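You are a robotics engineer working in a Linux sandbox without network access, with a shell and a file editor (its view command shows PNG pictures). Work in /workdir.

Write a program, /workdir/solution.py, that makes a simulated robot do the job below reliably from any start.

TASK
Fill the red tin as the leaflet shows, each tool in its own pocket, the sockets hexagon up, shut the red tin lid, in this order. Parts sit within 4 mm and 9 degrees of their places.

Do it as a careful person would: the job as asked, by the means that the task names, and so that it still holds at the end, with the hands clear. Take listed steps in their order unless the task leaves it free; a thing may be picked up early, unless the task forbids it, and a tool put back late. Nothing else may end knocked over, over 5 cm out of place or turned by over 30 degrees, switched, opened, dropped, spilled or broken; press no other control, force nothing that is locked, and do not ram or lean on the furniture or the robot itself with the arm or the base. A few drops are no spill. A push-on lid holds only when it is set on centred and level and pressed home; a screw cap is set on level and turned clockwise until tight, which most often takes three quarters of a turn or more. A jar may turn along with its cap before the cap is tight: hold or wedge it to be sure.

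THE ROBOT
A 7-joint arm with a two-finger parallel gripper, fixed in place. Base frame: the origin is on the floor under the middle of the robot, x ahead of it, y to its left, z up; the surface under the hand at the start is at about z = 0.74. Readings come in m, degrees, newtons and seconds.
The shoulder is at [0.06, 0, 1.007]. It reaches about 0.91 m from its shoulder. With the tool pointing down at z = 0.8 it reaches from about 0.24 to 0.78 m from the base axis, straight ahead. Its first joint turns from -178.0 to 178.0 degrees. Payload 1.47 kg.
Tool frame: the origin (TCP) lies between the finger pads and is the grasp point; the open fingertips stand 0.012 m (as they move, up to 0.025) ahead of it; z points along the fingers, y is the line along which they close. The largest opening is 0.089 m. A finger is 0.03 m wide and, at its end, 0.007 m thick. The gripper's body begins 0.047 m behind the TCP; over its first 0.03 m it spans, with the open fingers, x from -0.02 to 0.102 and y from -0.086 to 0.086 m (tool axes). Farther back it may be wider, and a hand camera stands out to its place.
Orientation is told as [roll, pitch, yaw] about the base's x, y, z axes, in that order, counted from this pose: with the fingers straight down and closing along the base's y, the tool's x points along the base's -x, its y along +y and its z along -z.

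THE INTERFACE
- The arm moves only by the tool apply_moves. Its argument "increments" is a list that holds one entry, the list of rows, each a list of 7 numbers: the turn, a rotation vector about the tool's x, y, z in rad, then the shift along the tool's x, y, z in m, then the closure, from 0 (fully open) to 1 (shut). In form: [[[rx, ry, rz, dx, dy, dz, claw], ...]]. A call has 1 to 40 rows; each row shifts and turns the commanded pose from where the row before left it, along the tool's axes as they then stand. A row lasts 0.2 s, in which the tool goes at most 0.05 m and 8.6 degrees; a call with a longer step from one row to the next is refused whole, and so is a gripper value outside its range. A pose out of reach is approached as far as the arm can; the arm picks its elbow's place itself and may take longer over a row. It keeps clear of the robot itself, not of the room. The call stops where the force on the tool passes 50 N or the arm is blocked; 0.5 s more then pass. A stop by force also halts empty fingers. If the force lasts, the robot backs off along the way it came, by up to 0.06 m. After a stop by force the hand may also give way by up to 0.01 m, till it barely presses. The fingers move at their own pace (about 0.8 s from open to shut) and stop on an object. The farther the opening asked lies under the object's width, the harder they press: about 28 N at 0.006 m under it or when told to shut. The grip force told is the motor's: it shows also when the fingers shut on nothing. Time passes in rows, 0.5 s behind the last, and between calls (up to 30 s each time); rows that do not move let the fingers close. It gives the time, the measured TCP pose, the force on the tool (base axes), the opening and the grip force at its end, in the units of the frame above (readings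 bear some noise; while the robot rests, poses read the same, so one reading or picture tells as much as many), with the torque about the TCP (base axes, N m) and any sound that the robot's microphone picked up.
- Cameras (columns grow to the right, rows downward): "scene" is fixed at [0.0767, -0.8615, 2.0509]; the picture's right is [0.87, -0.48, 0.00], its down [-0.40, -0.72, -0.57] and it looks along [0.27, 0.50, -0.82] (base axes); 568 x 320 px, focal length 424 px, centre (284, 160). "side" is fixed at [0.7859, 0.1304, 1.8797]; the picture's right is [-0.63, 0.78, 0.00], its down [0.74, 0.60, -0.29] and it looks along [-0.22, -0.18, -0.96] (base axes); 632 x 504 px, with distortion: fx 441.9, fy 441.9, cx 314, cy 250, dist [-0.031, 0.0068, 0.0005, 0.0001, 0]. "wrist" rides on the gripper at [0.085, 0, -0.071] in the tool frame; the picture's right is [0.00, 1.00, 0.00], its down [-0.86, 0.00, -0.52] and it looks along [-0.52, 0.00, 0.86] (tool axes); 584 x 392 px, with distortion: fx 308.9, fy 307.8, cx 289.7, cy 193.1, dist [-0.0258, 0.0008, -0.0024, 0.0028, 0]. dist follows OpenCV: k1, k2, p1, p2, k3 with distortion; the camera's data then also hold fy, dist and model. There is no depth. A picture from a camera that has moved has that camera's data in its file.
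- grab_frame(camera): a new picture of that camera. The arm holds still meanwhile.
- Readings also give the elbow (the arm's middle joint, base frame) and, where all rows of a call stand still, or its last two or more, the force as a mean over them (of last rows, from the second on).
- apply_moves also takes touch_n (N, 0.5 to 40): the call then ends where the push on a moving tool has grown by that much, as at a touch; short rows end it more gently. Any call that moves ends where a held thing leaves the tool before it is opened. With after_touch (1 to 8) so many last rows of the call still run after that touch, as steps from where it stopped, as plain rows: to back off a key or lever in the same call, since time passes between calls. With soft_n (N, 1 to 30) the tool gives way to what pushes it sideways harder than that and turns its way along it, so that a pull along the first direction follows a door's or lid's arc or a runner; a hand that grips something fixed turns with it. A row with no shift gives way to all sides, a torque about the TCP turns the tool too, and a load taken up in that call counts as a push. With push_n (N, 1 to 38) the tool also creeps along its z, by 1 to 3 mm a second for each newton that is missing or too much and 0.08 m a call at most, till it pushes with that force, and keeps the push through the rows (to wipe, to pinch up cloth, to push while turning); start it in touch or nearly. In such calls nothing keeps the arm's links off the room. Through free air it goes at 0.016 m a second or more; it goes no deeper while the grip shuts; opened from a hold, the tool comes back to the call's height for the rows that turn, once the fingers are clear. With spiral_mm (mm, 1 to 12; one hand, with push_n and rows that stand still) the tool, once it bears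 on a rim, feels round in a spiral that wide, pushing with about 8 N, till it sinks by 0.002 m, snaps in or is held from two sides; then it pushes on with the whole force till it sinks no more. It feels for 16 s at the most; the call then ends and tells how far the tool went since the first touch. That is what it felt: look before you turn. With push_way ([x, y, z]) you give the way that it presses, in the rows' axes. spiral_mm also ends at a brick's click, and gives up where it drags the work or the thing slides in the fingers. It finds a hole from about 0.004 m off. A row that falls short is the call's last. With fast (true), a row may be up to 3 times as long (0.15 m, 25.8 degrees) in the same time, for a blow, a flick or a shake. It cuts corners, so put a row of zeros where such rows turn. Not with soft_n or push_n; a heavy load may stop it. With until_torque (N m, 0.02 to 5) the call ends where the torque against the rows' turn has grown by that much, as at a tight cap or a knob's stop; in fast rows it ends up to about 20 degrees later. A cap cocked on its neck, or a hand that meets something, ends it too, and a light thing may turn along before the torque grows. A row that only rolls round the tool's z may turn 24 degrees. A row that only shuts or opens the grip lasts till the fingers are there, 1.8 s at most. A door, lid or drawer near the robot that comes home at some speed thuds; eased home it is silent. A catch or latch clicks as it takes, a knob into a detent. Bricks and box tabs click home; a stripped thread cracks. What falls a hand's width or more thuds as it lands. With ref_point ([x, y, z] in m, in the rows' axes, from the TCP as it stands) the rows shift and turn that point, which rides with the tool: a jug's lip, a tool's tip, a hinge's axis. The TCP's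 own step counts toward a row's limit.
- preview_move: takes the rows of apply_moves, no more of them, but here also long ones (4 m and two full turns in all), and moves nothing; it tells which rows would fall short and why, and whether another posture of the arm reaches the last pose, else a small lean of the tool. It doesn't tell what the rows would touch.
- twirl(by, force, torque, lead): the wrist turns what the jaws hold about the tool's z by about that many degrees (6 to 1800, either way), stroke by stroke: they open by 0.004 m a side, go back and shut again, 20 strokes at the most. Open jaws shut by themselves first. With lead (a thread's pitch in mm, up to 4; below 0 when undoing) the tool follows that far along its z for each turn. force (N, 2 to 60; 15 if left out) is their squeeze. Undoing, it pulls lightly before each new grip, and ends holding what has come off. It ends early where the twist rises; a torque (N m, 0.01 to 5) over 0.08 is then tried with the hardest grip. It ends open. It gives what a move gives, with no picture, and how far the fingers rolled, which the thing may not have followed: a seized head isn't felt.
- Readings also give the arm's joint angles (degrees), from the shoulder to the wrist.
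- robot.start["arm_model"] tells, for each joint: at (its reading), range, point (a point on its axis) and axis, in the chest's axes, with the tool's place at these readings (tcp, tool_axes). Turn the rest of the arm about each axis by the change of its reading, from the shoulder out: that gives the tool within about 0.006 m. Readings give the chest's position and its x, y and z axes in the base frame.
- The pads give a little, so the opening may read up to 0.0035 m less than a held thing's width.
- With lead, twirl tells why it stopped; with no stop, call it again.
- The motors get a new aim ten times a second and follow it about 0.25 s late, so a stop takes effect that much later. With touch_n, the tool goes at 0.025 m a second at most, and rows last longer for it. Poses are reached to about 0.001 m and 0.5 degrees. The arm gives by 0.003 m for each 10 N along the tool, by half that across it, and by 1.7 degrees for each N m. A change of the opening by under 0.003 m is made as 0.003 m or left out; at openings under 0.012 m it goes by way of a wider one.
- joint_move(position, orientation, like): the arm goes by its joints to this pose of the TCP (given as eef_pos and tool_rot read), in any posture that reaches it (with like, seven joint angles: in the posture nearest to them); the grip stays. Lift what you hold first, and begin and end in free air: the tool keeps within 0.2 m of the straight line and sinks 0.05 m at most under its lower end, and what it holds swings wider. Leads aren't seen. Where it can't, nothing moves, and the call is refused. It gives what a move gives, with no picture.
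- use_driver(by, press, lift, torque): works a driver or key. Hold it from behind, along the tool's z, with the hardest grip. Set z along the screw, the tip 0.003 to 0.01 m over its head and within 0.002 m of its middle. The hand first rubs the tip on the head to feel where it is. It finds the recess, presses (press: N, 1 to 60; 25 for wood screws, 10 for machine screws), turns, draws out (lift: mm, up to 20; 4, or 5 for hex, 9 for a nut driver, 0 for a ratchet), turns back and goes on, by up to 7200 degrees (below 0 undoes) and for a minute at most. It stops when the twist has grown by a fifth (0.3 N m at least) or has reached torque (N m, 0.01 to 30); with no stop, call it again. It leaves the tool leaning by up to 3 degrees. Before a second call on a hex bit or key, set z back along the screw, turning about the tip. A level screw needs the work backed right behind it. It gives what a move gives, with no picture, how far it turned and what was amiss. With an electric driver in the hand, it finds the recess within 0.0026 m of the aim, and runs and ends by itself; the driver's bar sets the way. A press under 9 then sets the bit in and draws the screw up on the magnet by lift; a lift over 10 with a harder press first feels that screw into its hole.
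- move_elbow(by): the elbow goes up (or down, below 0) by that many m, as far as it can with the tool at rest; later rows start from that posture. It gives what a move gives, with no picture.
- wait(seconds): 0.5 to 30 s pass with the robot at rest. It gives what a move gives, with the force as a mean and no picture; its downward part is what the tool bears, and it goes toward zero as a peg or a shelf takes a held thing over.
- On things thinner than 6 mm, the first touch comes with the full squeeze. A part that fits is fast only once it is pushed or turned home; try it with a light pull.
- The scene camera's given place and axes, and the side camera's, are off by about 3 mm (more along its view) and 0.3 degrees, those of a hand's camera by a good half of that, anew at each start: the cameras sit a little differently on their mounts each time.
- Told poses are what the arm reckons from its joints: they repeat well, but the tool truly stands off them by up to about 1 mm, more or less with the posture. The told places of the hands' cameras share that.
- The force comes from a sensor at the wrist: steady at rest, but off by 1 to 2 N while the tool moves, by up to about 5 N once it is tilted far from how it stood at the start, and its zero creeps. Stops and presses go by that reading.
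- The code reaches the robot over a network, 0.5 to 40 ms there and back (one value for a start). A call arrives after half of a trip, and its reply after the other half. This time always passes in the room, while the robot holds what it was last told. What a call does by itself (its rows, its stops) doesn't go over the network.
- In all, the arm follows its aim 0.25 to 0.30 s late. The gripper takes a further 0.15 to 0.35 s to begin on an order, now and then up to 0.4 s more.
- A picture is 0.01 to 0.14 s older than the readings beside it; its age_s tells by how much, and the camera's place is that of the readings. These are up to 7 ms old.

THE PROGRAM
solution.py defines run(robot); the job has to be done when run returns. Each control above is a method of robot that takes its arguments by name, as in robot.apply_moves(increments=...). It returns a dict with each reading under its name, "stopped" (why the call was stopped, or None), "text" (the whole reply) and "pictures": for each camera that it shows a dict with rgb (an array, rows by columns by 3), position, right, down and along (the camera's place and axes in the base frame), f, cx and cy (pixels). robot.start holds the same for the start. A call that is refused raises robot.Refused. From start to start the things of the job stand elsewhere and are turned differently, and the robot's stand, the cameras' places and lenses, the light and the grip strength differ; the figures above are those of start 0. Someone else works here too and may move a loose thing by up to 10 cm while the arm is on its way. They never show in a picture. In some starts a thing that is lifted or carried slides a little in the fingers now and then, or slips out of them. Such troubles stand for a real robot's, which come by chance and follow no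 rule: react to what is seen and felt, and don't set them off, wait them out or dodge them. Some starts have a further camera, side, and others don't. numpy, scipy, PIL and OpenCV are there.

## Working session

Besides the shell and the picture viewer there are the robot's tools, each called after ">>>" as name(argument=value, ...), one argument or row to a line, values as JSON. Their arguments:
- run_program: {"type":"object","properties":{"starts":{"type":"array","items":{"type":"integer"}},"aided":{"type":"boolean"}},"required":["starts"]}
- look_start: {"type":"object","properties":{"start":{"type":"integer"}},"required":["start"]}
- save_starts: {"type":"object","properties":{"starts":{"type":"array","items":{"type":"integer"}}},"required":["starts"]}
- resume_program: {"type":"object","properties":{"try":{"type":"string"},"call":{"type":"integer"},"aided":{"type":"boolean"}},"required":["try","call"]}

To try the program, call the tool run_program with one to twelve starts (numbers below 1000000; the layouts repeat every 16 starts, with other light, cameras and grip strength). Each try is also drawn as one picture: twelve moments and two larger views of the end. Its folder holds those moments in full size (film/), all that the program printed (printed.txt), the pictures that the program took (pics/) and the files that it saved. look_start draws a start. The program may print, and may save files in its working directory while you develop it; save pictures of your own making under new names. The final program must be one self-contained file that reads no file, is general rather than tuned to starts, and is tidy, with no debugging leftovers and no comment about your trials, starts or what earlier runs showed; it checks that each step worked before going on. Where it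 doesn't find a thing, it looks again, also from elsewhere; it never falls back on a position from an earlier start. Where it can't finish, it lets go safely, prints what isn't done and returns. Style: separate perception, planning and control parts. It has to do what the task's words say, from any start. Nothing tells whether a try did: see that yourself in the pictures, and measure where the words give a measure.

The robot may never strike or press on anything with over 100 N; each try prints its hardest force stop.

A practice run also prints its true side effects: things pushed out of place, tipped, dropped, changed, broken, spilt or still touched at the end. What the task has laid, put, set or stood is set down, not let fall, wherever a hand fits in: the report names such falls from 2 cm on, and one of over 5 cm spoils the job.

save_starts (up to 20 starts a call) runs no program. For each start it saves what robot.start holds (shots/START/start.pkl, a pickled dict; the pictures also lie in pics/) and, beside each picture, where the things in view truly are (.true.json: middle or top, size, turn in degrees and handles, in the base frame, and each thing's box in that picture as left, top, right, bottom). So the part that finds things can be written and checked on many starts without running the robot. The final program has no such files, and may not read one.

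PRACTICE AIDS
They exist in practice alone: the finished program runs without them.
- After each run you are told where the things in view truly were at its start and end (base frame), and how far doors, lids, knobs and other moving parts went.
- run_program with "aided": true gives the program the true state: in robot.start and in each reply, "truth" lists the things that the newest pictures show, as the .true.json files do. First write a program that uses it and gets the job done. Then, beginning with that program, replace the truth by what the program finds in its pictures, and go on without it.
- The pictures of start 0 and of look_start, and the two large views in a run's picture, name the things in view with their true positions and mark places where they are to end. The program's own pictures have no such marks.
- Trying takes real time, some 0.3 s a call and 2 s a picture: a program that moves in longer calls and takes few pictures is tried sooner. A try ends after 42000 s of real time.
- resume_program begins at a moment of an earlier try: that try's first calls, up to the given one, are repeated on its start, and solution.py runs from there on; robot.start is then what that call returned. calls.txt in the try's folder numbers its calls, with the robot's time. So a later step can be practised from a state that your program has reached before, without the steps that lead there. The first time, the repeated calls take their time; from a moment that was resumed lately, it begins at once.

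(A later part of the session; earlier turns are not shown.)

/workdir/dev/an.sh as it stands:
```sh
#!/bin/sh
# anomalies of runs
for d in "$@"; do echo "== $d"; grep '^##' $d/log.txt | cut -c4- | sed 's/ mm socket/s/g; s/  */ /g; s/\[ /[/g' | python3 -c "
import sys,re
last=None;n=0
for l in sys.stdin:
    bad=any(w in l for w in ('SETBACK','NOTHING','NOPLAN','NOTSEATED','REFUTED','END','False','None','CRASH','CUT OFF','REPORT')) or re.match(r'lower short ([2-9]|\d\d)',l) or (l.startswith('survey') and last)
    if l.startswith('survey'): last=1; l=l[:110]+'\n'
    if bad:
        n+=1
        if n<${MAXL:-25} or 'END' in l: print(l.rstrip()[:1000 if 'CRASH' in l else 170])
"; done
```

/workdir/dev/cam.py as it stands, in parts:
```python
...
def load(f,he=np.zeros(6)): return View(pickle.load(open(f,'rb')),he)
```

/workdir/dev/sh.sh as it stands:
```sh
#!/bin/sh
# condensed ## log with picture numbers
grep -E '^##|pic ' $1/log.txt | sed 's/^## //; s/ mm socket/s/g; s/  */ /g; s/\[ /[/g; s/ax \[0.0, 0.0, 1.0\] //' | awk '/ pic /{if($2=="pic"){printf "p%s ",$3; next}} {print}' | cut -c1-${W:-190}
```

>>> run_program(
  starts=[128,129,130,131,132,133,134,135],
)

```text
start 128: the program ran to its end; ended at 1547 s after 845 calls; force stops 0; side effects: none; picture: runs/024_start128/film.png
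truly, at the start (base frame, m): twenty-two millimetre chrome socket middle [0.747, 0.106, 0.767], turned -126.0 degrees; nineteen millimetre chrome socket middle [0.411, -0.107, 0.755], turned -107.0 degrees; seventeen millimetre chrome socket middle [0.51, -0.003, 0.767], turned -30.0 degrees; fifteen millimetre chrome socket middle [0.628, -0.056, 0.767], turned 8.0 degrees; fourteen millimetre chrome socket middle [0.452, 0.172, 0.755], turned -54.0 degrees; thirteen millimetre chrome socket middle [0.519, 0.152, 0.749], turned -180.0 degrees; twelve millimetre chrome socket middle [0.659, 0.023, 0.767], turned -32.0 degrees; eleven millimetre chrome socket middle [0.726, -0.052, 0.767], turned -166.0 degrees; ten millimetre chrome socket middle [0.474, 0.043, 0.767], turned -7.0 degrees; red cross bit middle [0.692, -0.017, 0.769], turned -90.0 degrees; yellow hex bit middle [0.692, 0.103, 0.769], turned -90.0 degrees; green star bit middle [0.692, 0.013, 0.769], turned -90.0 degrees; blue flat bit middle [0.692, -0.047, 0.769], turned -90.0 degrees; orange square bit middle [0.692, 0.043, 0.769], turned -90.0 degrees; white triangle bit middle [0.692, 0.073, 0.769], turned -90.0 degrees; large knurled ratchet middle [0.581, -0.432, 0.771], turned 0.0 degrees
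truly, at the end (base frame, m): twenty-two millimetre chrome socket middle [0.613, -0.112, 0.772], turned -104.0 degrees; nineteen millimetre chrome socket middle [0.613, -0.15, 0.772], turned -106.0 degrees; seventeen millimetre chrome socket middle [0.613, -0.184, 0.772], turned -31.0 degrees; fifteen millimetre chrome socket middle [0.614, -0.217, 0.772], turned -7.0 degrees; fourteen millimetre chrome socket middle [0.614, -0.248, 0.772], turned -68.0 degrees; thirteen millimetre chrome socket middle [0.613, -0.276, 0.772], turned 163.0 degrees; twelve millimetre chrome socket middle [0.613, -0.305, 0.772], turned -122.0 degrees; eleven millimetre chrome socket middle [0.613, -0.332, 0.772], turned -166.0 degrees; ten millimetre chrome socket middle [0.614, -0.358, 0.772], turned -7.0 degrees; large knurled ratchet middle [0.57, -0.189, 0.775], turned -90.0 degrees; small knurled ratchet middle [0.535, -0.168, 0.776], turned 90.0 degrees; long chrome extension middle [0.504, -0.172, 0.769], turned -90.0 degrees; short chrome extension middle [0.504, -0.311, 0.769], turned -91.0 degrees; red tin lid middle [0.555, -0.232, 0.791], turned to -0.0 degrees (shut 0.0, open 130.0); red tin middle [0.555, -0.232, 0.762], turned -90.0 degrees; grey work board middle [0.617, -0.232, 0.752], turned -90.0 degrees
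truly, parts that move: red tin lid turns from 0 (shut) to 130 (open) degrees: 130 at the start, -0 to 130 on the way, -0 at the end

start 129: the program ran to its end; ended at 1385 s after 730 calls; force stops 0; side effects: none; picture: runs/024_start129/film.png
truly, at the start (base frame, m): twenty-two millimetre chrome socket middle [0.633, 0.149, 0.767], turned 73.0 degrees; nineteen millimetre chrome socket middle [0.421, 0.204, 0.755], turned -83.0 degrees; seventeen millimetre chrome socket middle [0.421, 0.091, 0.755], turned -4.0 degrees; fifteen millimetre chrome socket middle [0.724, 0.073, 0.767], turned 16.0 degrees; fourteen millimetre chrome socket middle [0.487, 0.253, 0.75], turned 179.0 degrees; thirteen millimetre chrome socket middle [0.559, 0.135, 0.767], turned -90.0 degrees; twelve millimetre chrome socket middle [0.592, 0.207, 0.767], turned -18.0 degrees; eleven millimetre chrome socket middle [0.596, 0.059, 0.767], turned -138.0 degrees; ten millimetre chrome socket middle [0.487, 0.157, 0.767], turned -166.0 degrees; red cross bit middle [0.692, 0.083, 0.769], turned -90.0 degrees; yellow hex bit middle [0.692, 0.203, 0.769], turned -90.0 degrees; green star bit middle [0.692, 0.113, 0.769], turned -90.0 degrees; blue flat bit middle [0.692, 0.053, 0.769], turned -90.0 degrees; orange square bit middle [0.692, 0.143, 0.769], turned -90.0 degrees; white triangle bit middle [0.692, 0.173, 0.769], turned -90.0 degrees; large knurled ratchet middle [0.581, -0.332, 0.771], turned 0.0 degrees
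truly, at the end (base frame, m): twenty-two millimetre chrome socket middle [0.613, -0.012, 0.772], turned 72.0 degrees; nineteen millimetre chrome socket middle [0.614, -0.05, 0.772], turned -83.0 degrees; seventeen millimetre chrome socket middle [0.613, -0.084, 0.772], turned -4.0 degrees; fifteen millimetre chrome socket middle [0.613, -0.117, 0.772], turned -14.0 degrees; fourteen millimetre chrome socket middle [0.613, -0.147, 0.772], turned 49.0 degrees; thirteen millimetre chrome socket middle [0.613, -0.177, 0.772], turned -90.0 degrees; twelve millimetre chrome socket middle [0.613, -0.204, 0.772], turned -19.0 degrees; eleven millimetre chrome socket middle [0.613, -0.232, 0.772], turned -139.0 degrees; ten millimetre chrome socket middle [0.614, -0.259, 0.772], turned -168.0 degrees; green star bit middle [0.571, -0.258, 0.774], turned -89.0 degrees; large knurled ratchet middle [0.57, -0.089, 0.775], turned -90.0 degrees; small knurled ratchet middle [0.535, -0.068, 0.776], turned 90.0 degrees; long chrome extension middle [0.504, -0.071, 0.769], turned -90.0 degrees; short chrome extension middle [0.503, -0.211, 0.769], turned -90.0 degrees; red tin lid middle [0.555, -0.132, 0.791], turned to -0.0 degrees (shut 0.0, open 130.0); red tin middle [0.555, -0.132, 0.762], turned -90.0 degrees
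truly, parts that move: red tin lid turns from 0 (shut) to 130 (open) degrees: 130 at the start, -0 to 130 on the way, -0 at the end

start 130: the program ran to its end; ended at 1773 s after 983 calls; force stops 0; side effects: none; picture: runs/024_start130/film.png
truly, at the start (base frame, m): twenty-two millimetre chrome socket middle [0.631, 0.206, 0.767], turned -59.0 degrees; nineteen millimetre chrome socket middle [0.525, 0.125, 0.767], turned -113.0 degrees; seventeen millimetre chrome socket middle [0.591, 0.13, 0.767], turned 104.0 degrees; fifteen millimetre chrome socket middle [0.648, 0.114, 0.767], turned -88.0 degrees; fourteen millimetre chrome socket middle [0.531, 0.224, 0.767], turned -4.0 degrees; thirteen millimetre chrome socket middle [0.473, 0.092, 0.755], turned -111.0 degrees; twelve millimetre chrome socket middle [0.621, 0.307, 0.749], turned 1.0 degrees; eleven millimetre chrome socket middle [0.704, 0.097, 0.767], turned -13.0 degrees; ten millimetre chrome socket middle [0.492, 0.314, 0.755], turned -153.0 degrees; red cross bit middle [0.742, 0.133, 0.769], turned -90.0 degrees; yellow hex bit middle [0.742, 0.253, 0.769], turned -90.0 degrees; green star bit middle [0.742, 0.163, 0.769], turned -90.0 degrees; blue flat bit middle [0.742, 0.103, 0.769], turned -90.0 degrees; orange square bit middle [0.742, 0.193, 0.769], turned -90.0 degrees; white triangle bit middle [0.742, 0.223, 0.769], turned -90.0 degrees; large knurled ratchet middle [0.631, -0.282, 0.771], turned 0.0 degrees
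truly, at the end (base frame, m): twenty-two millimetre chrome socket middle [0.663, 0.038, 0.772], turned -60.0 degrees; nineteen millimetre chrome socket middle [0.664, 0.0, 0.772], turned -113.0 degrees; seventeen millimetre chrome socket middle [0.664, -0.034, 0.772], turned 147.0 degrees; fifteen millimetre chrome socket middle [0.664, -0.067, 0.772], turned -88.0 degrees; fourteen millimetre chrome socket middle [0.663, -0.097, 0.772], turned -4.0 degrees; twelve millimetre chrome socket middle [0.664, -0.155, 0.772], turned 119.0 degrees; eleven millimetre chrome socket middle [0.663, -0.181, 0.772], turned -37.0 degrees; ten millimetre chrome socket middle [0.663, -0.209, 0.772], turned 171.0 degrees; large knurled ratchet middle [0.62, -0.039, 0.775], turned -90.0 degrees; small knurled ratchet middle [0.586, -0.018, 0.776], turned 90.0 degrees; long chrome extension middle [0.553, -0.023, 0.769], turned -90.0 degrees; short chrome extension middle [0.554, -0.162, 0.769], turned -89.0 degrees; red tin lid middle [0.605, -0.082, 0.791], turned to -0.0 degrees (shut 0.0, open 130.0); red tin middle [0.605, -0.082, 0.762], turned -90.0 degrees; grey work board middle [0.667, -0.082, 0.752], turned -90.0 degrees
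truly, parts that move: red tin lid turns from 0 (shut) to 130 (open) degrees: 130 at the start, -0 to 130 on the way, -0 at the end

start 131: the program ran to its end; ended at 1359 s after 711 calls; force stops 0; side effects: none; picture: runs/024_start131/film.png
truly, at the start (base frame, m): twenty-two millimetre chrome socket middle [0.747, 0.088, 0.767], turned -70.0 degrees; nineteen millimetre chrome socket middle [0.42, -0.037, 0.753], turned 95.0 degrees; seventeen millimetre chrome socket middle [0.421, 0.078, 0.755], turned 146.0 degrees; fifteen millimetre chrome socket middle [0.638, 0.03, 0.767], turned 134.0 degrees; fourteen millimetre chrome socket middle [0.508, 0.096, 0.767], turned 11.0 degrees; thirteen millimetre chrome socket middle [0.524, -0.003, 0.767], turned -128.0 degrees; twelve millimetre chrome socket middle [0.751, 0.188, 0.755], turned 66.0 degrees; eleven millimetre chrome socket middle [0.659, -0.018, 0.767], turned 33.0 degrees; ten millimetre chrome socket middle [0.482, 0.21, 0.755], turned -173.0 degrees; red cross bit middle [0.692, 0.033, 0.769], turned -90.0 degrees; yellow hex bit middle [0.692, 0.153, 0.769], turned -90.0 degrees; green star bit middle [0.692, 0.063, 0.769], turned -90.0 degrees; blue flat bit middle [0.692, 0.003, 0.769], turned -90.0 degrees; orange square bit middle [0.692, 0.093, 0.769], turned -90.0 degrees; white triangle bit middle [0.692, 0.123, 0.769], turned -90.0 degrees; large knurled ratchet middle [0.581, -0.382, 0.771], turned 0.0 degrees
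truly, at the end (base frame, m): twenty-two millimetre chrome socket middle [0.613, -0.062, 0.772], turned -40.0 degrees; nineteen millimetre chrome socket middle [0.614, -0.1, 0.772], turned 40.0 degrees; seventeen millimetre chrome socket middle [0.613, -0.135, 0.772], turned 146.0 degrees; fifteen millimetre chrome socket middle [0.613, -0.167, 0.772], turned 134.0 degrees; fourteen millimetre chrome socket middle [0.613, -0.198, 0.772], turned 11.0 degrees; thirteen millimetre chrome socket middle [0.613, -0.227, 0.772], turned -114.0 degrees; twelve millimetre chrome socket middle [0.613, -0.254, 0.772], turned 81.0 degrees; eleven millimetre chrome socket middle [0.614, -0.282, 0.772], turned 33.0 degrees; ten millimetre chrome socket middle [0.613, -0.308, 0.772], turned 172.0 degrees; large knurled ratchet middle [0.57, -0.139, 0.775], turned -90.0 degrees; small knurled ratchet middle [0.536, -0.118, 0.776], turned 90.0 degrees; long chrome extension middle [0.504, -0.121, 0.769], turned -90.0 degrees; short chrome extension middle [0.503, -0.261, 0.769], turned -89.0 degrees; red tin lid middle [0.555, -0.182, 0.791], turned to -0.0 degrees (shut 0.0, open 130.0); red tin middle [0.555, -0.182, 0.762], turned -90.0 degrees; grey work board middle [0.617, -0.182, 0.752], turned -90.0 degrees
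truly, parts that move: red tin lid turns from 0 (shut) to 130 (open) degrees: 130 at the start, -0 to 130 on the way, -0 at the end

start 132: the program ran to its end; ended at 1373 s after 727 calls; force stops 0; side effects: none; picture: runs/024_start132/film.png
truly, at the start (base frame, m): twenty-two millimetre chrome socket middle [0.782, 0.086, 0.767], turned -90.0 degrees; nineteen millimetre chrome socket middle [0.575, 0.209, 0.753], turned 179.0 degrees; seventeen millimetre chrome socket middle [0.493, 0.058, 0.755], turned 153.0 degrees; fifteen millimetre chrome socket middle [0.776, -0.011, 0.767], turned -169.0 degrees; fourteen millimetre chrome socket middle [0.499, 0.226, 0.755], turned 171.0 degrees; thirteen millimetre chrome socket middle [0.475, 0.144, 0.755], turned -125.0 degrees; twelve millimetre chrome socket middle [0.659, 0.048, 0.767], turned 79.0 degrees; eleven millimetre chrome socket middle [0.616, -0.004, 0.767], turned -103.0 degrees; ten millimetre chrome socket middle [0.509, 0.123, 0.767], turned 6.0 degrees; red cross bit middle [0.742, 0.033, 0.769], turned -90.0 degrees; yellow hex bit middle [0.742, 0.153, 0.769], turned -90.0 degrees; green star bit middle [0.742, 0.063, 0.769], turned -90.0 degrees; blue flat bit middle [0.742, 0.003, 0.769], turned -90.0 degrees; orange square bit middle [0.742, 0.093, 0.769], turned -90.0 degrees; white triangle bit middle [0.742, 0.123, 0.769], turned -90.0 degrees; large knurled ratchet middle [0.631, -0.382, 0.771], turned 0.0 degrees
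truly, at the end (base frame, m): twenty-two millimetre chrome socket middle [0.663, -0.062, 0.772], turned -90.0 degrees; nineteen millimetre chrome socket middle [0.663, -0.1, 0.772], turned 155.0 degrees; seventeen millimetre chrome socket middle [0.663, -0.134, 0.772], turned 153.0 degrees; fifteen millimetre chrome socket middle [0.663, -0.167, 0.772], turned -169.0 degrees; fourteen millimetre chrome socket middle [0.663, -0.198, 0.772], turned 175.0 degrees; thirteen millimetre chrome socket middle [0.662, -0.226, 0.772], turned -169.0 degrees; twelve millimetre chrome socket middle [0.662, -0.255, 0.772], turned 80.0 degrees; eleven millimetre chrome socket middle [0.662, -0.282, 0.772], turned -118.0 degrees; ten millimetre chrome socket middle [0.663, -0.308, 0.772], turned 6.0 degrees; large knurled ratchet middle [0.62, -0.139, 0.775], turned -90.0 degrees; small knurled ratchet middle [0.585, -0.118, 0.776], turned 90.0 degrees; long chrome extension middle [0.554, -0.122, 0.769], turned -90.0 degrees; short chrome extension middle [0.554, -0.261, 0.769], turned -90.0 degrees; red tin lid middle [0.604, -0.182, 0.791], turned to -0.0 degrees (shut 0.0, open 130.0); red tin middle [0.605, -0.182, 0.762], turned -90.0 degrees; grey work board middle [0.667, -0.182, 0.752], turned -90.0 degrees
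truly, parts that move: red tin lid turns from 0 (shut) to 130 (open) degrees: 130 at the start, -0 to 130 on the way, -0 at the end

start 133: the program ran to its end; ended at 1278 s after 672 calls; force stops 0; side effects: none; picture: runs/024_start133/film.png
truly, at the start (base frame, m): twenty-two millimetre chrome socket middle [0.747, 0.115, 0.767], turned -102.0 degrees; nineteen millimetre chrome socket middle [0.428, 0.092, 0.755], turned 122.0 degrees; seventeen millimetre chrome socket middle [0.408, 0.036, 0.755], turned 173.0 degrees; fifteen millimetre chrome socket middle [0.637, 0.051, 0.767], turned 34.0 degrees; fourteen millimetre chrome socket middle [0.427, 0.176, 0.755], turned 33.0 degrees; thirteen millimetre chrome socket middle [0.531, 0.123, 0.767], turned -173.0 degrees; twelve millimetre chrome socket middle [0.673, 0.258, 0.749], turned -1.0 degrees; eleven millimetre chrome socket middle [0.59, 0.036, 0.767], turned 178.0 degrees; ten millimetre chrome socket middle [0.499, 0.135, 0.767], turned -90.0 degrees; red cross bit middle [0.692, 0.083, 0.769], turned -90.0 degrees; green star bit middle [0.692, 0.113, 0.769], turned -90.0 degrees; blue flat bit middle [0.692, 0.053, 0.769], turned -90.0 degrees; orange square bit middle [0.692, 0.143, 0.769], turned -90.0 degrees; large knurled ratchet middle [0.581, -0.332, 0.771], turned 0.0 degrees; small knurled ratchet middle [0.569, -0.384, 0.772], turned 0.0 degrees; long chrome extension middle [0.567, -0.427, 0.765], turned 0.0 degrees
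truly, at the end (base frame, m): twenty-two millimetre chrome socket middle [0.613, -0.012, 0.772], turned -71.0 degrees; nineteen millimetre chrome socket middle [0.613, -0.049, 0.772], turned 122.0 degrees; seventeen millimetre chrome socket middle [0.613, -0.085, 0.772], turned 173.0 degrees; fifteen millimetre chrome socket middle [0.613, -0.117, 0.772], turned 19.0 degrees; fourteen millimetre chrome socket middle [0.613, -0.147, 0.772], turned 33.0 degrees; thirteen millimetre chrome socket middle [0.613, -0.177, 0.772], turned 112.0 degrees; twelve millimetre chrome socket middle [0.613, -0.205, 0.772], turned -45.0 degrees; eleven millimetre chrome socket middle [0.613, -0.232, 0.772], turned 133.0 degrees; ten millimetre chrome socket middle [0.612, -0.258, 0.772], turned -80.0 degrees; large knurled ratchet middle [0.57, -0.089, 0.775], turned -90.0 degrees; small knurled ratchet middle [0.535, -0.068, 0.776], turned 90.0 degrees; long chrome extension middle [0.504, -0.072, 0.769], turned -90.0 degrees; short chrome extension middle [0.504, -0.211, 0.769], turned -90.0 degrees; red tin lid middle [0.555, -0.132, 0.791], turned to -0.0 degrees (shut 0.0, open 130.0); red tin middle [0.555, -0.132, 0.762], turned -90.0 degrees; grey work board middle [0.617, -0.132, 0.752], turned -90.0 degrees
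truly, parts that move: red tin lid turns from 0 (shut) to 130 (open) degrees: 130 at the start, -0 to 130 on the way, -0 at the end

start 134: the program ran to its end; ended at 2064 s after 1082 calls; force stops 0; side effects: none; picture: runs/024_start134/film.png
truly, at the start (base frame, m): twenty-two millimetre chrome socket middle [0.748, 0.286, 0.767], turned 51.0 degrees; nineteen millimetre chrome socket middle [0.533, 0.232, 0.767], turned -72.0 degrees; seventeen millimetre chrome socket middle [0.42, 0.168, 0.755], turned -32.0 degrees; fifteen millimetre chrome socket middle [0.594, 0.168, 0.767], turned -82.0 degrees; fourteen millimetre chrome socket middle [0.471, 0.301, 0.767], turned 33.0 degrees; thirteen millimetre chrome socket middle [0.52, 0.344, 0.755], turned -50.0 degrees; twelve millimetre chrome socket middle [0.658, 0.201, 0.767], turned 88.0 degrees; eleven millimetre chrome socket middle [0.731, 0.182, 0.767], turned 117.0 degrees; ten millimetre chrome socket middle [0.434, 0.258, 0.755], turned 83.0 degrees; red cross bit middle [0.692, 0.183, 0.769], turned -90.0 degrees; yellow hex bit middle [0.692, 0.303, 0.769], turned -90.0 degrees; green star bit middle [0.692, 0.213, 0.769], turned -90.0 degrees; blue flat bit middle [0.692, 0.153, 0.769], turned -90.0 degrees; orange square bit middle [0.692, 0.243, 0.769], turned -90.0 degrees; white triangle bit middle [0.692, 0.273, 0.769], turned -90.0 degrees; large knurled ratchet middle [0.581, -0.232, 0.771], turned 0.0 degrees
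truly, at the end (base frame, m): twenty-two millimetre chrome socket middle [0.614, 0.088, 0.772], turned -77.0 degrees; nineteen millimetre chrome socket middle [0.613, 0.05, 0.772], turned -72.0 degrees; seventeen millimetre chrome socket middle [0.613, 0.015, 0.772], turned -32.0 degrees; fifteen millimetre chrome socket middle [0.613, -0.016, 0.772], turned -82.0 degrees; fourteen millimetre chrome socket middle [0.613, -0.047, 0.772], turned 33.0 degrees; thirteen millimetre chrome socket middle [0.614, -0.077, 0.772], turned -58.0 degrees; twelve millimetre chrome socket middle [0.614, -0.104, 0.772], turned -129.0 degrees; eleven millimetre chrome socket middle [0.614, -0.132, 0.772], turned 132.0 degrees; ten millimetre chrome socket middle [0.614, -0.158, 0.772], turned 83.0 degrees; large knurled ratchet middle [0.57, 0.011, 0.775], turned -90.0 degrees; small knurled ratchet middle [0.535, 0.032, 0.776], turned 90.0 degrees; long chrome extension middle [0.503, 0.028, 0.769], turned -90.0 degrees; short chrome extension middle [0.504, -0.112, 0.769], turned -90.0 degrees; red tin lid middle [0.555, -0.032, 0.791], turned to -0.0 degrees (shut 0.0, open 130.0); red tin middle [0.555, -0.032, 0.762], turned -90.0 degrees; grey work board middle [0.617, -0.032, 0.752], turned -90.0 degrees
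truly, parts that move: red tin lid turns from 0 (shut) to 130 (open) degrees: 130 at the start, -0 to 130 on the way, -0 at the end

start 135: the program ran to its end; ended at 1265 s after 706 calls; force stops 0; side effects: none; picture: runs/024_start135/film.png
truly, at the start (base frame, m): twenty-two millimetre chrome socket middle [0.612, 0.208, 0.767], turned -54.0 degrees; nineteen millimetre chrome socket middle [0.538, 0.21, 0.767], turned 92.0 degrees; seventeen millimetre chrome socket middle [0.552, 0.266, 0.767], turned 83.0 degrees; fifteen millimetre chrome socket middle [0.749, 0.083, 0.767], turned 15.0 degrees; fourteen millimetre chrome socket middle [0.446, 0.283, 0.755], turned -30.0 degrees; thirteen millimetre chrome socket middle [0.434, -0.031, 0.755], turned 144.0 degrees; twelve millimetre chrome socket middle [0.75, 0.173, 0.767], turned 23.0 degrees; eleven millimetre chrome socket middle [0.583, 0.096, 0.767], turned -32.0 degrees; ten millimetre chrome socket middle [0.484, 0.3, 0.755], turned -120.0 degrees; red cross bit middle [0.692, 0.133, 0.769], turned -90.0 degrees; yellow hex bit middle [0.692, 0.253, 0.769], turned -90.0 degrees; green star bit middle [0.692, 0.163, 0.769], turned -90.0 degrees; blue flat bit middle [0.692, 0.103, 0.769], turned -90.0 degrees; orange square bit middle [0.692, 0.193, 0.769], turned -90.0 degrees; white triangle bit middle [0.692, 0.223, 0.769], turned -90.0 degrees; large knurled ratchet middle [0.581, -0.282, 0.771], turned 0.0 degrees
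truly, at the end (base frame, m): twenty-two millimetre chrome socket middle [0.613, 0.038, 0.772], turned -54.0 degrees; nineteen millimetre chrome socket middle [0.613, 0.0, 0.772], turned 92.0 degrees; seventeen millimetre chrome socket middle [0.613, -0.035, 0.772], turned 83.0 degrees; fifteen millimetre chrome socket middle [0.612, -0.067, 0.772], turned 15.0 degrees; fourteen millimetre chrome socket middle [0.613, -0.097, 0.772], turned 15.0 degrees; twelve millimetre chrome socket middle [0.613, -0.154, 0.772], turned 39.0 degrees; eleven millimetre chrome socket middle [0.612, -0.181, 0.772], turned -62.0 degrees; ten millimetre chrome socket middle [0.612, -0.208, 0.772], turned -120.0 degrees; large knurled ratchet middle [0.569, -0.039, 0.775], turned -90.0 degrees; small knurled ratchet middle [0.535, -0.018, 0.776], turned 90.0 degrees; long chrome extension middle [0.504, -0.023, 0.769], turned -90.0 degrees; short chrome extension middle [0.503, -0.162, 0.769], turned -90.0 degrees; red tin lid middle [0.555, -0.082, 0.791], turned to -0.0 degrees (shut 0.0, open 130.0); red tin middle [0.555, -0.082, 0.762], turned -90.0 degrees; grey work board middle [0.617, -0.082, 0.752], turned -90.0 degrees
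truly, parts that move: red tin lid turns from 0 (shut) to 130 (open) degrees: 130 at the start, -0 to 130 on the way, -0 at the end
```

```bash
cd /workdir && dev/an.sh runs/024* ; for d in runs/024*; do echo "$d: $(cat $d/printed.txt | head -5)"; done
```

```text
== runs/024_start128
lower short 11.0
lower short 10.6
lower short 10.8
lower short 10.6
lower short 10.9
lower short 10.6
lower short 11.0
lower short 10.9
lower short 10.1
lower short 10.8
lower short 10.5
lower short 10.5
lower short 10.7
lower short 10.4
lower short 10.9
lower short 10.8
lower short 9.7
lower short 10.7
lower short 10.4
lower short 10.2
lower short 10.6
lower short 9.7
lower short 10.0
SETBACK 22mmsocke the tool does not go into its pocket call 199 pic 54 ['insert', 'carry_out', 'put_away', '_put2']
END 845 calls 218 pics 1547.0 s
== runs/024_start129
lower short 9.9
lower short 9.6
in_its_seat NOTSEATED checkseat short extension [-51.9 -79.5 -0.3] ax [0.0, 1.0, 0.0]
survey 1 loose, 1 missing, rough: short ext[-50 -75] (6s)
END 730 calls 196 pics 1384.8 s
== runs/024_start130
SETBACK 22mmsocke the arm fell short of its way (stopped in row 29: the held thing left the tool; the commanded pose is now the measured one) call 123 pic 49 ['travel', '
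survey 19 loose, 19 missing, rough: long exte[12 -294]; large rat[25 -199]; small rat[14 -252]; short ext[-35
SETBACK 17mmsocke the arm fell short of its way (stopped in row 6: the held thing left the tool; the commanded pose is now the measured one) call 236 pic 80 ['travel', 'g
survey 17 loose, 17 missing, rough: long exte[12 -294]; large rat[25 -199]; small rat[14 -252]; short ext[-35
lower short 9.5
lower short 10.6
SETBACK 10mmsocke the arm fell short of its way (stopped in row 4: the held thing left the tool; the commanded pose is now the measured one) call 413 pic 125 ['travel', '
survey 11 loose, 11 missing, rough: long exte[12 -294]; large rat[25 -199]; small rat[14 -252]; short ext[-35
lower short 9.3
lower short 10.5
lower short 8.9
lower short 6.2
lower short 5.9
lower short 8.1
lower short 6.2
lower short 5.8
lower short 7.8
lower short 10.4
lower short 10.6
lower short 9.6
lower short 6.4
SETBACK largeratc the tool does not go into its pocket call 690 pic 196 ['insert', 'carry_out', 'put_away', '_put2']
in_its_seat NOTSEATED checkseat large ratchet [14.1 43.1 -1. ] ax [-0.0, -1.0, 0.0]
lower short 3.8
END 983 calls 264 pics 1773.2 s
== runs/024_start131
lower short 9.0
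lower short 9.2
lower short 4.9
lower short 3.9
END 711 calls 183 pics 1358.5 s
== runs/024_start132
lower short 10.4
lower short 6.2
SETBACK greenbit the arm fell short of its way (stopped in row 16: the held thing left the tool; the commanded pose is now the measured one) call 433 pic 119 ['travel', '
survey 8 loose, 8 missing, rough: large rat[25 -199]; small rat[14 -252]; long exte[-173 -251]; short ext[-72
lower short 9.3
lower short 3.4
lower short 2.2
lower short 7.1
lower short 2.6
lower short 7.2
END 727 calls 191 pics 1372.9 s
== runs/024_start133
lower short 11.1
lower short 10.1
lower short 9.0
lower short 9.0
END 672 calls 174 pics 1277.7 s
== runs/024_start134
SETBACK 22mmsocke the arm fell short of its way (stopped in row 8: the held thing left the tool; the commanded pose is now the measured one) call 126 pic 48 ['travel', 'g
survey 20 loose, 19 missing, rough: long exte[12 -294]; large rat[25 -199]; small rat[14 -252]; short ext[-151
SETBACK 12mmsocke the fingers did not close on the tool as they should call 383 pic 110 ['pick_up', 'carry_out', 'put_away', '_put2']
survey 15 loose, 13 missing, rough: long exte[12 -294]; large rat[25 -199]; small rat[14 -252]; short ext[-151
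survey 15 loose, 13 missing, rough: (6s)
survey 13 loose, 13 missing, rough: long exte[12 -295]; large rat[25 -198]; small rat[15 -251]; 11 mm soc[81 2
lower short 7.6
lower short 7.6
lower short 9.4
lower short 9.1
SETBACK smallratc the arm fell short of its way (stopped in row 4: the held thing left the tool; the commanded pose is now the measured one) call 905 pic 268 ['travel', '
survey 3 loose, 3 missing, rough: long exte[12 -295]; short ext[-151 -303]; small rat[9 -251] (5s)
END 1082 calls 313 pics 2063.7 s
== runs/024_start135
lower short 9.2
lower short 9.4
lower short 9.9
lower short 9.4
lower short 3.8
lower short 3.8
lower short 7.4
lower short 7.5
lower short 7.4
lower short 5.2
lower short 4.2
lower short 4.1
lower short 7.6
lower short 4.2
lower short 8.5
lower short 3.5
SETBACK largeratc the tool does not go into its pocket call 515 pic 135 ['insert', 'carry_out', 'put_away', '_put2']
in_its_seat NOTSEATED checkseat large ratchet [14.1 43.1 -1. ] ax [0.0, -1.0, 0.0]
END 706 calls 181 pics 1265.4 s
runs/024_start128: 
runs/024_start129: 
runs/024_start130: 
runs/024_start131: 
runs/024_start132: 
runs/024_start133: 
runs/024_start134: 
runs/024_start135: 
```

```bash
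cd /workdir && W=200 dev/sh.sh runs/024_start128 | head -70 | grep -v 'lower short 1'
```

```text
p1 p2 p3 p4 p5 p6 calibrate mount [-0.1 -0.1 0.7 -0.4 -0. -0.4] tin [555.1 -231.4 770.6] misfit 0.08 
feel_foam 0.7696306184391236 
calibrate mount [-0.1 -0.7 1.7 -0.9 0.1 -0.1] tin [555.1 -231.4 769.6] misfit 0.09 
p7 p8 p9 p10 p11 p12 p13 p14 p15 p16 p17 p18 p19 p20 survey 19 loose, 19 missing, rough: large rat[26 -199]; long exte[-128 -235]; small rat[15 -252]; 19 mm soc[-144 125]; 11 mm soc[-37 383]; 22 mm so
p21 p22 p23 study 3 views 19s [-144.2 124.9 -14.3] 23.9/0.3 23.9/0.3 23.7/0.4 
p24 p25 p26 study 3 views 15s [72.6 176.1 -2.3] 18.7/0.1 18.9/0.1 18.9/0.1 
p27 p28 p29 study 3 views 11s [170.6 180.6 -2.3] 12.5/1.2 14.5/0.1 14.1/0.2 
p30 p31 p32 study 3 views 17s [-45.4 228.9 -2.3] 21.1/0.2 21.3/0.1 21.5/0.1 
p33 p34 p35 study 3 views 12s [103.6 255.2 -2.3] 15.7/0.1 15.7/0.1 15.5/0.1 
p36 p37 p38 study 3 views 10s [-81.5 274.9 -2.3] 13.5/0.1 13.5/0.1 12.9/0.1 
p39 p40 p41 study 3 views 22s [191.3 338.7 -2.3] 27.1/0.4 27.7/0.2 27.7/0.1 
p42 p43 p44 p45 study 4 views 11s [-36.6 383.6 -20.3] ax [-0.0, 1.0, -0.01] 
p46 p47 p48 study 3 views 14s [-103.8 403.7 -14.3] 17.8/0.1 17.6/0.2 17.2/0.3 
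plan_step VIA 11s pick [-90. -31. -0.] place [-75. 60. -0.] w 17.1 o 29.1 goal [-30. 400. -14.3] 
p49 confirm 11s [-36.6 383.6 -20.3] ax [-0.0, 1.0, -0.01] 
lower short 0.4 
p50 p51 p52 study 3 views 13s [-29.7 399. -14.3] 16.6/0.1 16.4/0.2 16.0/0.4 
plan_step SEAT 22s pick [150. 12. 0.] place [180. 12. 0.] w 29.8 o 41.8 goal [57.9 119.7 3. ] 
p53 confirm 22s [193. 338.5 -2.3] 26.8/1.0 
p54 relocate_tin [0.1 0.3 0.3] 
lower short 9.7 
lower short 9.7 
SETBACK 22mmsocke the tool does not go into its pocket call 199 pic 54 ['insert', 'carry_out', 'put_away', '_put2']
p55 p56 in_its_seat NOTSEATED checkseat 22s [57.9 119.7 3. ] 
p57 p58 p59 study 3 views 22s [3. 199.2 -2.3] 27.4/0.1 27.4/0.1 26.8/0.4 
plan_step SEAT 22s pick [-75. 0. 0.] place [-90. 0. 0.] w 29.8 o 41.8 goal [57.9 119.7 3. ] 
p60 confirm 22s [2.8 199.7 -2.3] 26.6/0.4 
p61 relocate_tin [0. 0. 0.] 
lower short -0.4 
p62 p63 in_its_seat checkseat 22s [57.9 119.7 3. ] 
plan_step SEAT 19s pick [-90. 0. 0.] place [-90. 0. 0.] w 26.2 o 38.2 goal [57.9 81.9 3. ] 
p64 confirm 19s [-144.2 124.9 -14.3] 24.2/0.1 
p65 relocate_tin [0. 0. 0.] 
lower short -0.3 
p66 p67 in_its_seat checkseat 19s [57.9 81.9 3. ] 
plan_step SEAT 17s pick [90. 0. 0.] place [90. 0. 0.] w 23.8 o 35.8 goal [57.9 47.2 3. ] 
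p68 confirm 17s [-45.1 229. -2.3] 21.5/0.1 
p69 relocate_tin [0.3 0.5 0.1] 
lower short -0.5 
p70 p71 in_its_seat checkseat 17s [57.9 47.2 3. ] 
plan_step SEAT 15s pick [105. 0. 0.] place [90. 0. 0.] w 21.5 o 33.5 goal [57.9 14.9 3. ] 
p72 confirm 15s [72.7 176.5 -2.3] 19.3/0.1 
p73 relocate_tin [0.3 -0. -0.1] 
lower short -0.3 
p74 p75 in_its_seat checkseat 15s [57.9 14.9 3. ] 
```

```bash
cd /workdir && for s in 130 135; do echo == $s; W=200 dev/sh.sh runs/024_start$s | grep -n -A32 -m1 'SEAT large ratchet' | cut -c1-200; done
```

```text
== 130
122:plan_step SEAT large ratchet pick [180. -0. 0.] place [90. -0. 0.] w 15.0 o 27.0 goal [14.1 43.1 -1. ] 
123-p195 confirm large ratchet [25.7 -199.7 -5.1] ax [1.0, -0.01, -0.01] 
124-p196 relocate_tin [-0.1 0.6 -0.5] 
125-lower short 10.5 
126-lower short 8.9 
127-lower short 6.2 
128-lower short 5.9 
129-lower short 8.1 
130-lower short 6.2 
131-lower short 5.8 
132-lower short 7.8 
133-lower short 10.4 
134-lower short 10.6 
135-lower short 9.6 
136-lower short 6.4 
137-SETBACK largeratc the tool does not go into its pocket call 690 pic 196 ['insert', 'carry_out', 'put_away', '_put2']
138-lower short 1.0 
139-p197 p198 in_its_seat NOTSEATED checkseat large ratchet [14.1 43.1 -1. ] ax [-0.0, -1.0, 0.0] 
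140-p199 p200 p201 p202 study 4 views large ratchet [-149.5 40.3 -22.3] ax [-0.0, -1.0, -0.01] 
141-plan_step SEAT large ratchet pick [-90. 0. -0.] place [-90. 0. 0.] w 15.0 o 27.0 goal [14.1 43.1 -1. ] 
142-p203 confirm large ratchet [-149.5 40.3 -22.3] ax [-0.0, -1.0, -0.01] 
143-p204 relocate_tin [0.4 -0.2 0.5] 
144-lower short 3.8 
145-lower short 1.9 
146-lower short 7.0 
147-lower short 5.0 
148-lower short 5.6 
149-lower short 1.9 
150-lower short 4.7 
151-lower short 4.4 
152-lower short 5.3 
153-lower short 8.4 
154-lower short 8.1 
== 135
104:plan_step SEAT large ratchet pick [180. -0. 0.] place [90. -0. 0.] w 15.0 o 27.0 goal [14.1 43.1 -1. ] 
105-p134 confirm large ratchet [24.7 -199.8 -4.7] ax [1.0, -0.0, -0.0] 
106-p135 relocate_tin [0.1 0.8 -1.1] 
107-lower short 3.8 
108-lower short 3.8 
109-lower short 7.4 
110-lower short 7.5 
111-lower short 7.4 
112-lower short 5.2 
113-lower short 4.2 
114-lower short 4.1 
115-lower short 7.6 
116-lower short 4.2 
117-lower short 8.5 
118-lower short 3.5 
119-SETBACK largeratc the tool does not go into its pocket call 515 pic 135 ['insert', 'carry_out', 'put_away', '_put2']
120-lower short 0.5 
121-p136 p137 in_its_seat NOTSEATED checkseat large ratchet [14.1 43.1 -1. ] ax [0.0, -1.0, 0.0] 
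122-p138 p139 p140 p141 study 4 views large ratchet [-150. -61.1 -22.2] ax [0.0, -1.0, -0.01] 
123-plan_step SEAT large ratchet pick [-90. 0. -0.] place [-90. 0. 0.] w 15.0 o 27.0 goal [14.1 43.1 -1. ] 
124-p142 confirm large ratchet [-150. -61.1 -22.2] ax [0.0, -1.0, -0.01] 
125-p143 relocate_tin [0.6 0.8 -0. ] 
126-lower short 0.1 
127-p144 p145 in_its_seat checkseat large ratchet [14.1 43.1 -1. ] ax [0.0, -1.0, 0.0] 
128-p146 p147 p148 p149 study 4 views small ratchet [14.5 -250.9 -4.8] ax [1.0, 0.0, -0.0] 
129-plan_step SEAT small ratchet pick [-180. -0. -0.] place [-90. 0. 0.] w 12.0 o 24.0 goal [-20.1 63.6 -1. ] 
130-p150 confirm small ratchet [14.5 -250.9 -4.8] ax [1.0, 0.0, -0.0] 
131-p151 relocate_tin [0.6 0.3 -0.2] 
132-lower short 0.1 
133-p152 p153 in_its_seat checkseat small ratchet [-20.1 63.6 -1. ] ax [-0.0, 1.0, 0.0] 
134-p154 p155 p156 p157 study 4 views long extension [12. -294.2 -4.8] ax [-1.0, 0.0, -0.01] 
135-plan_step SEAT long extension pick [180. 0. 0.] place [90. 0. 0.] w 11.2 o 23.2 goal [-51.9 59.8 -0.3] 
136-p158 confirm long extension [12. -294.2 -4.8] ax [-1.0, 0.0, -0.01] 
```

```bash
cd /workdir && ls runs/024_start130 | head -3; ls runs/024_start130/pics | head -3; python3 - <<'E'
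import pickle,glob,numpy as np,cv2
ims=[]
for run,n in ((128,53),(128,54),(130,195),(130,196),(130,204),(135,135)):
    f=glob.glob(f'runs/024_start{run}/{n:03d}_*.pkl')[0]
    p=pickle.load(open(f,'rb')); im=np.array(p['rgb'])[:,:,::-1].copy(); cv2.putText(im,f'{run} {n}',(5,20),0,0.6,(0,255,255),2); ims.append(im)
o=np.vstack([np.hstack(ims[i:i+2]) for i in (0,2,4)]); cv2.imwrite('/tmp/o.png',o)
E
```

```text
001_none_getbearings.pkl
002_none_getbearings.pkl
003_none_getbearings.pkl
000_scene.json
000_scene.png
000_side.json
```

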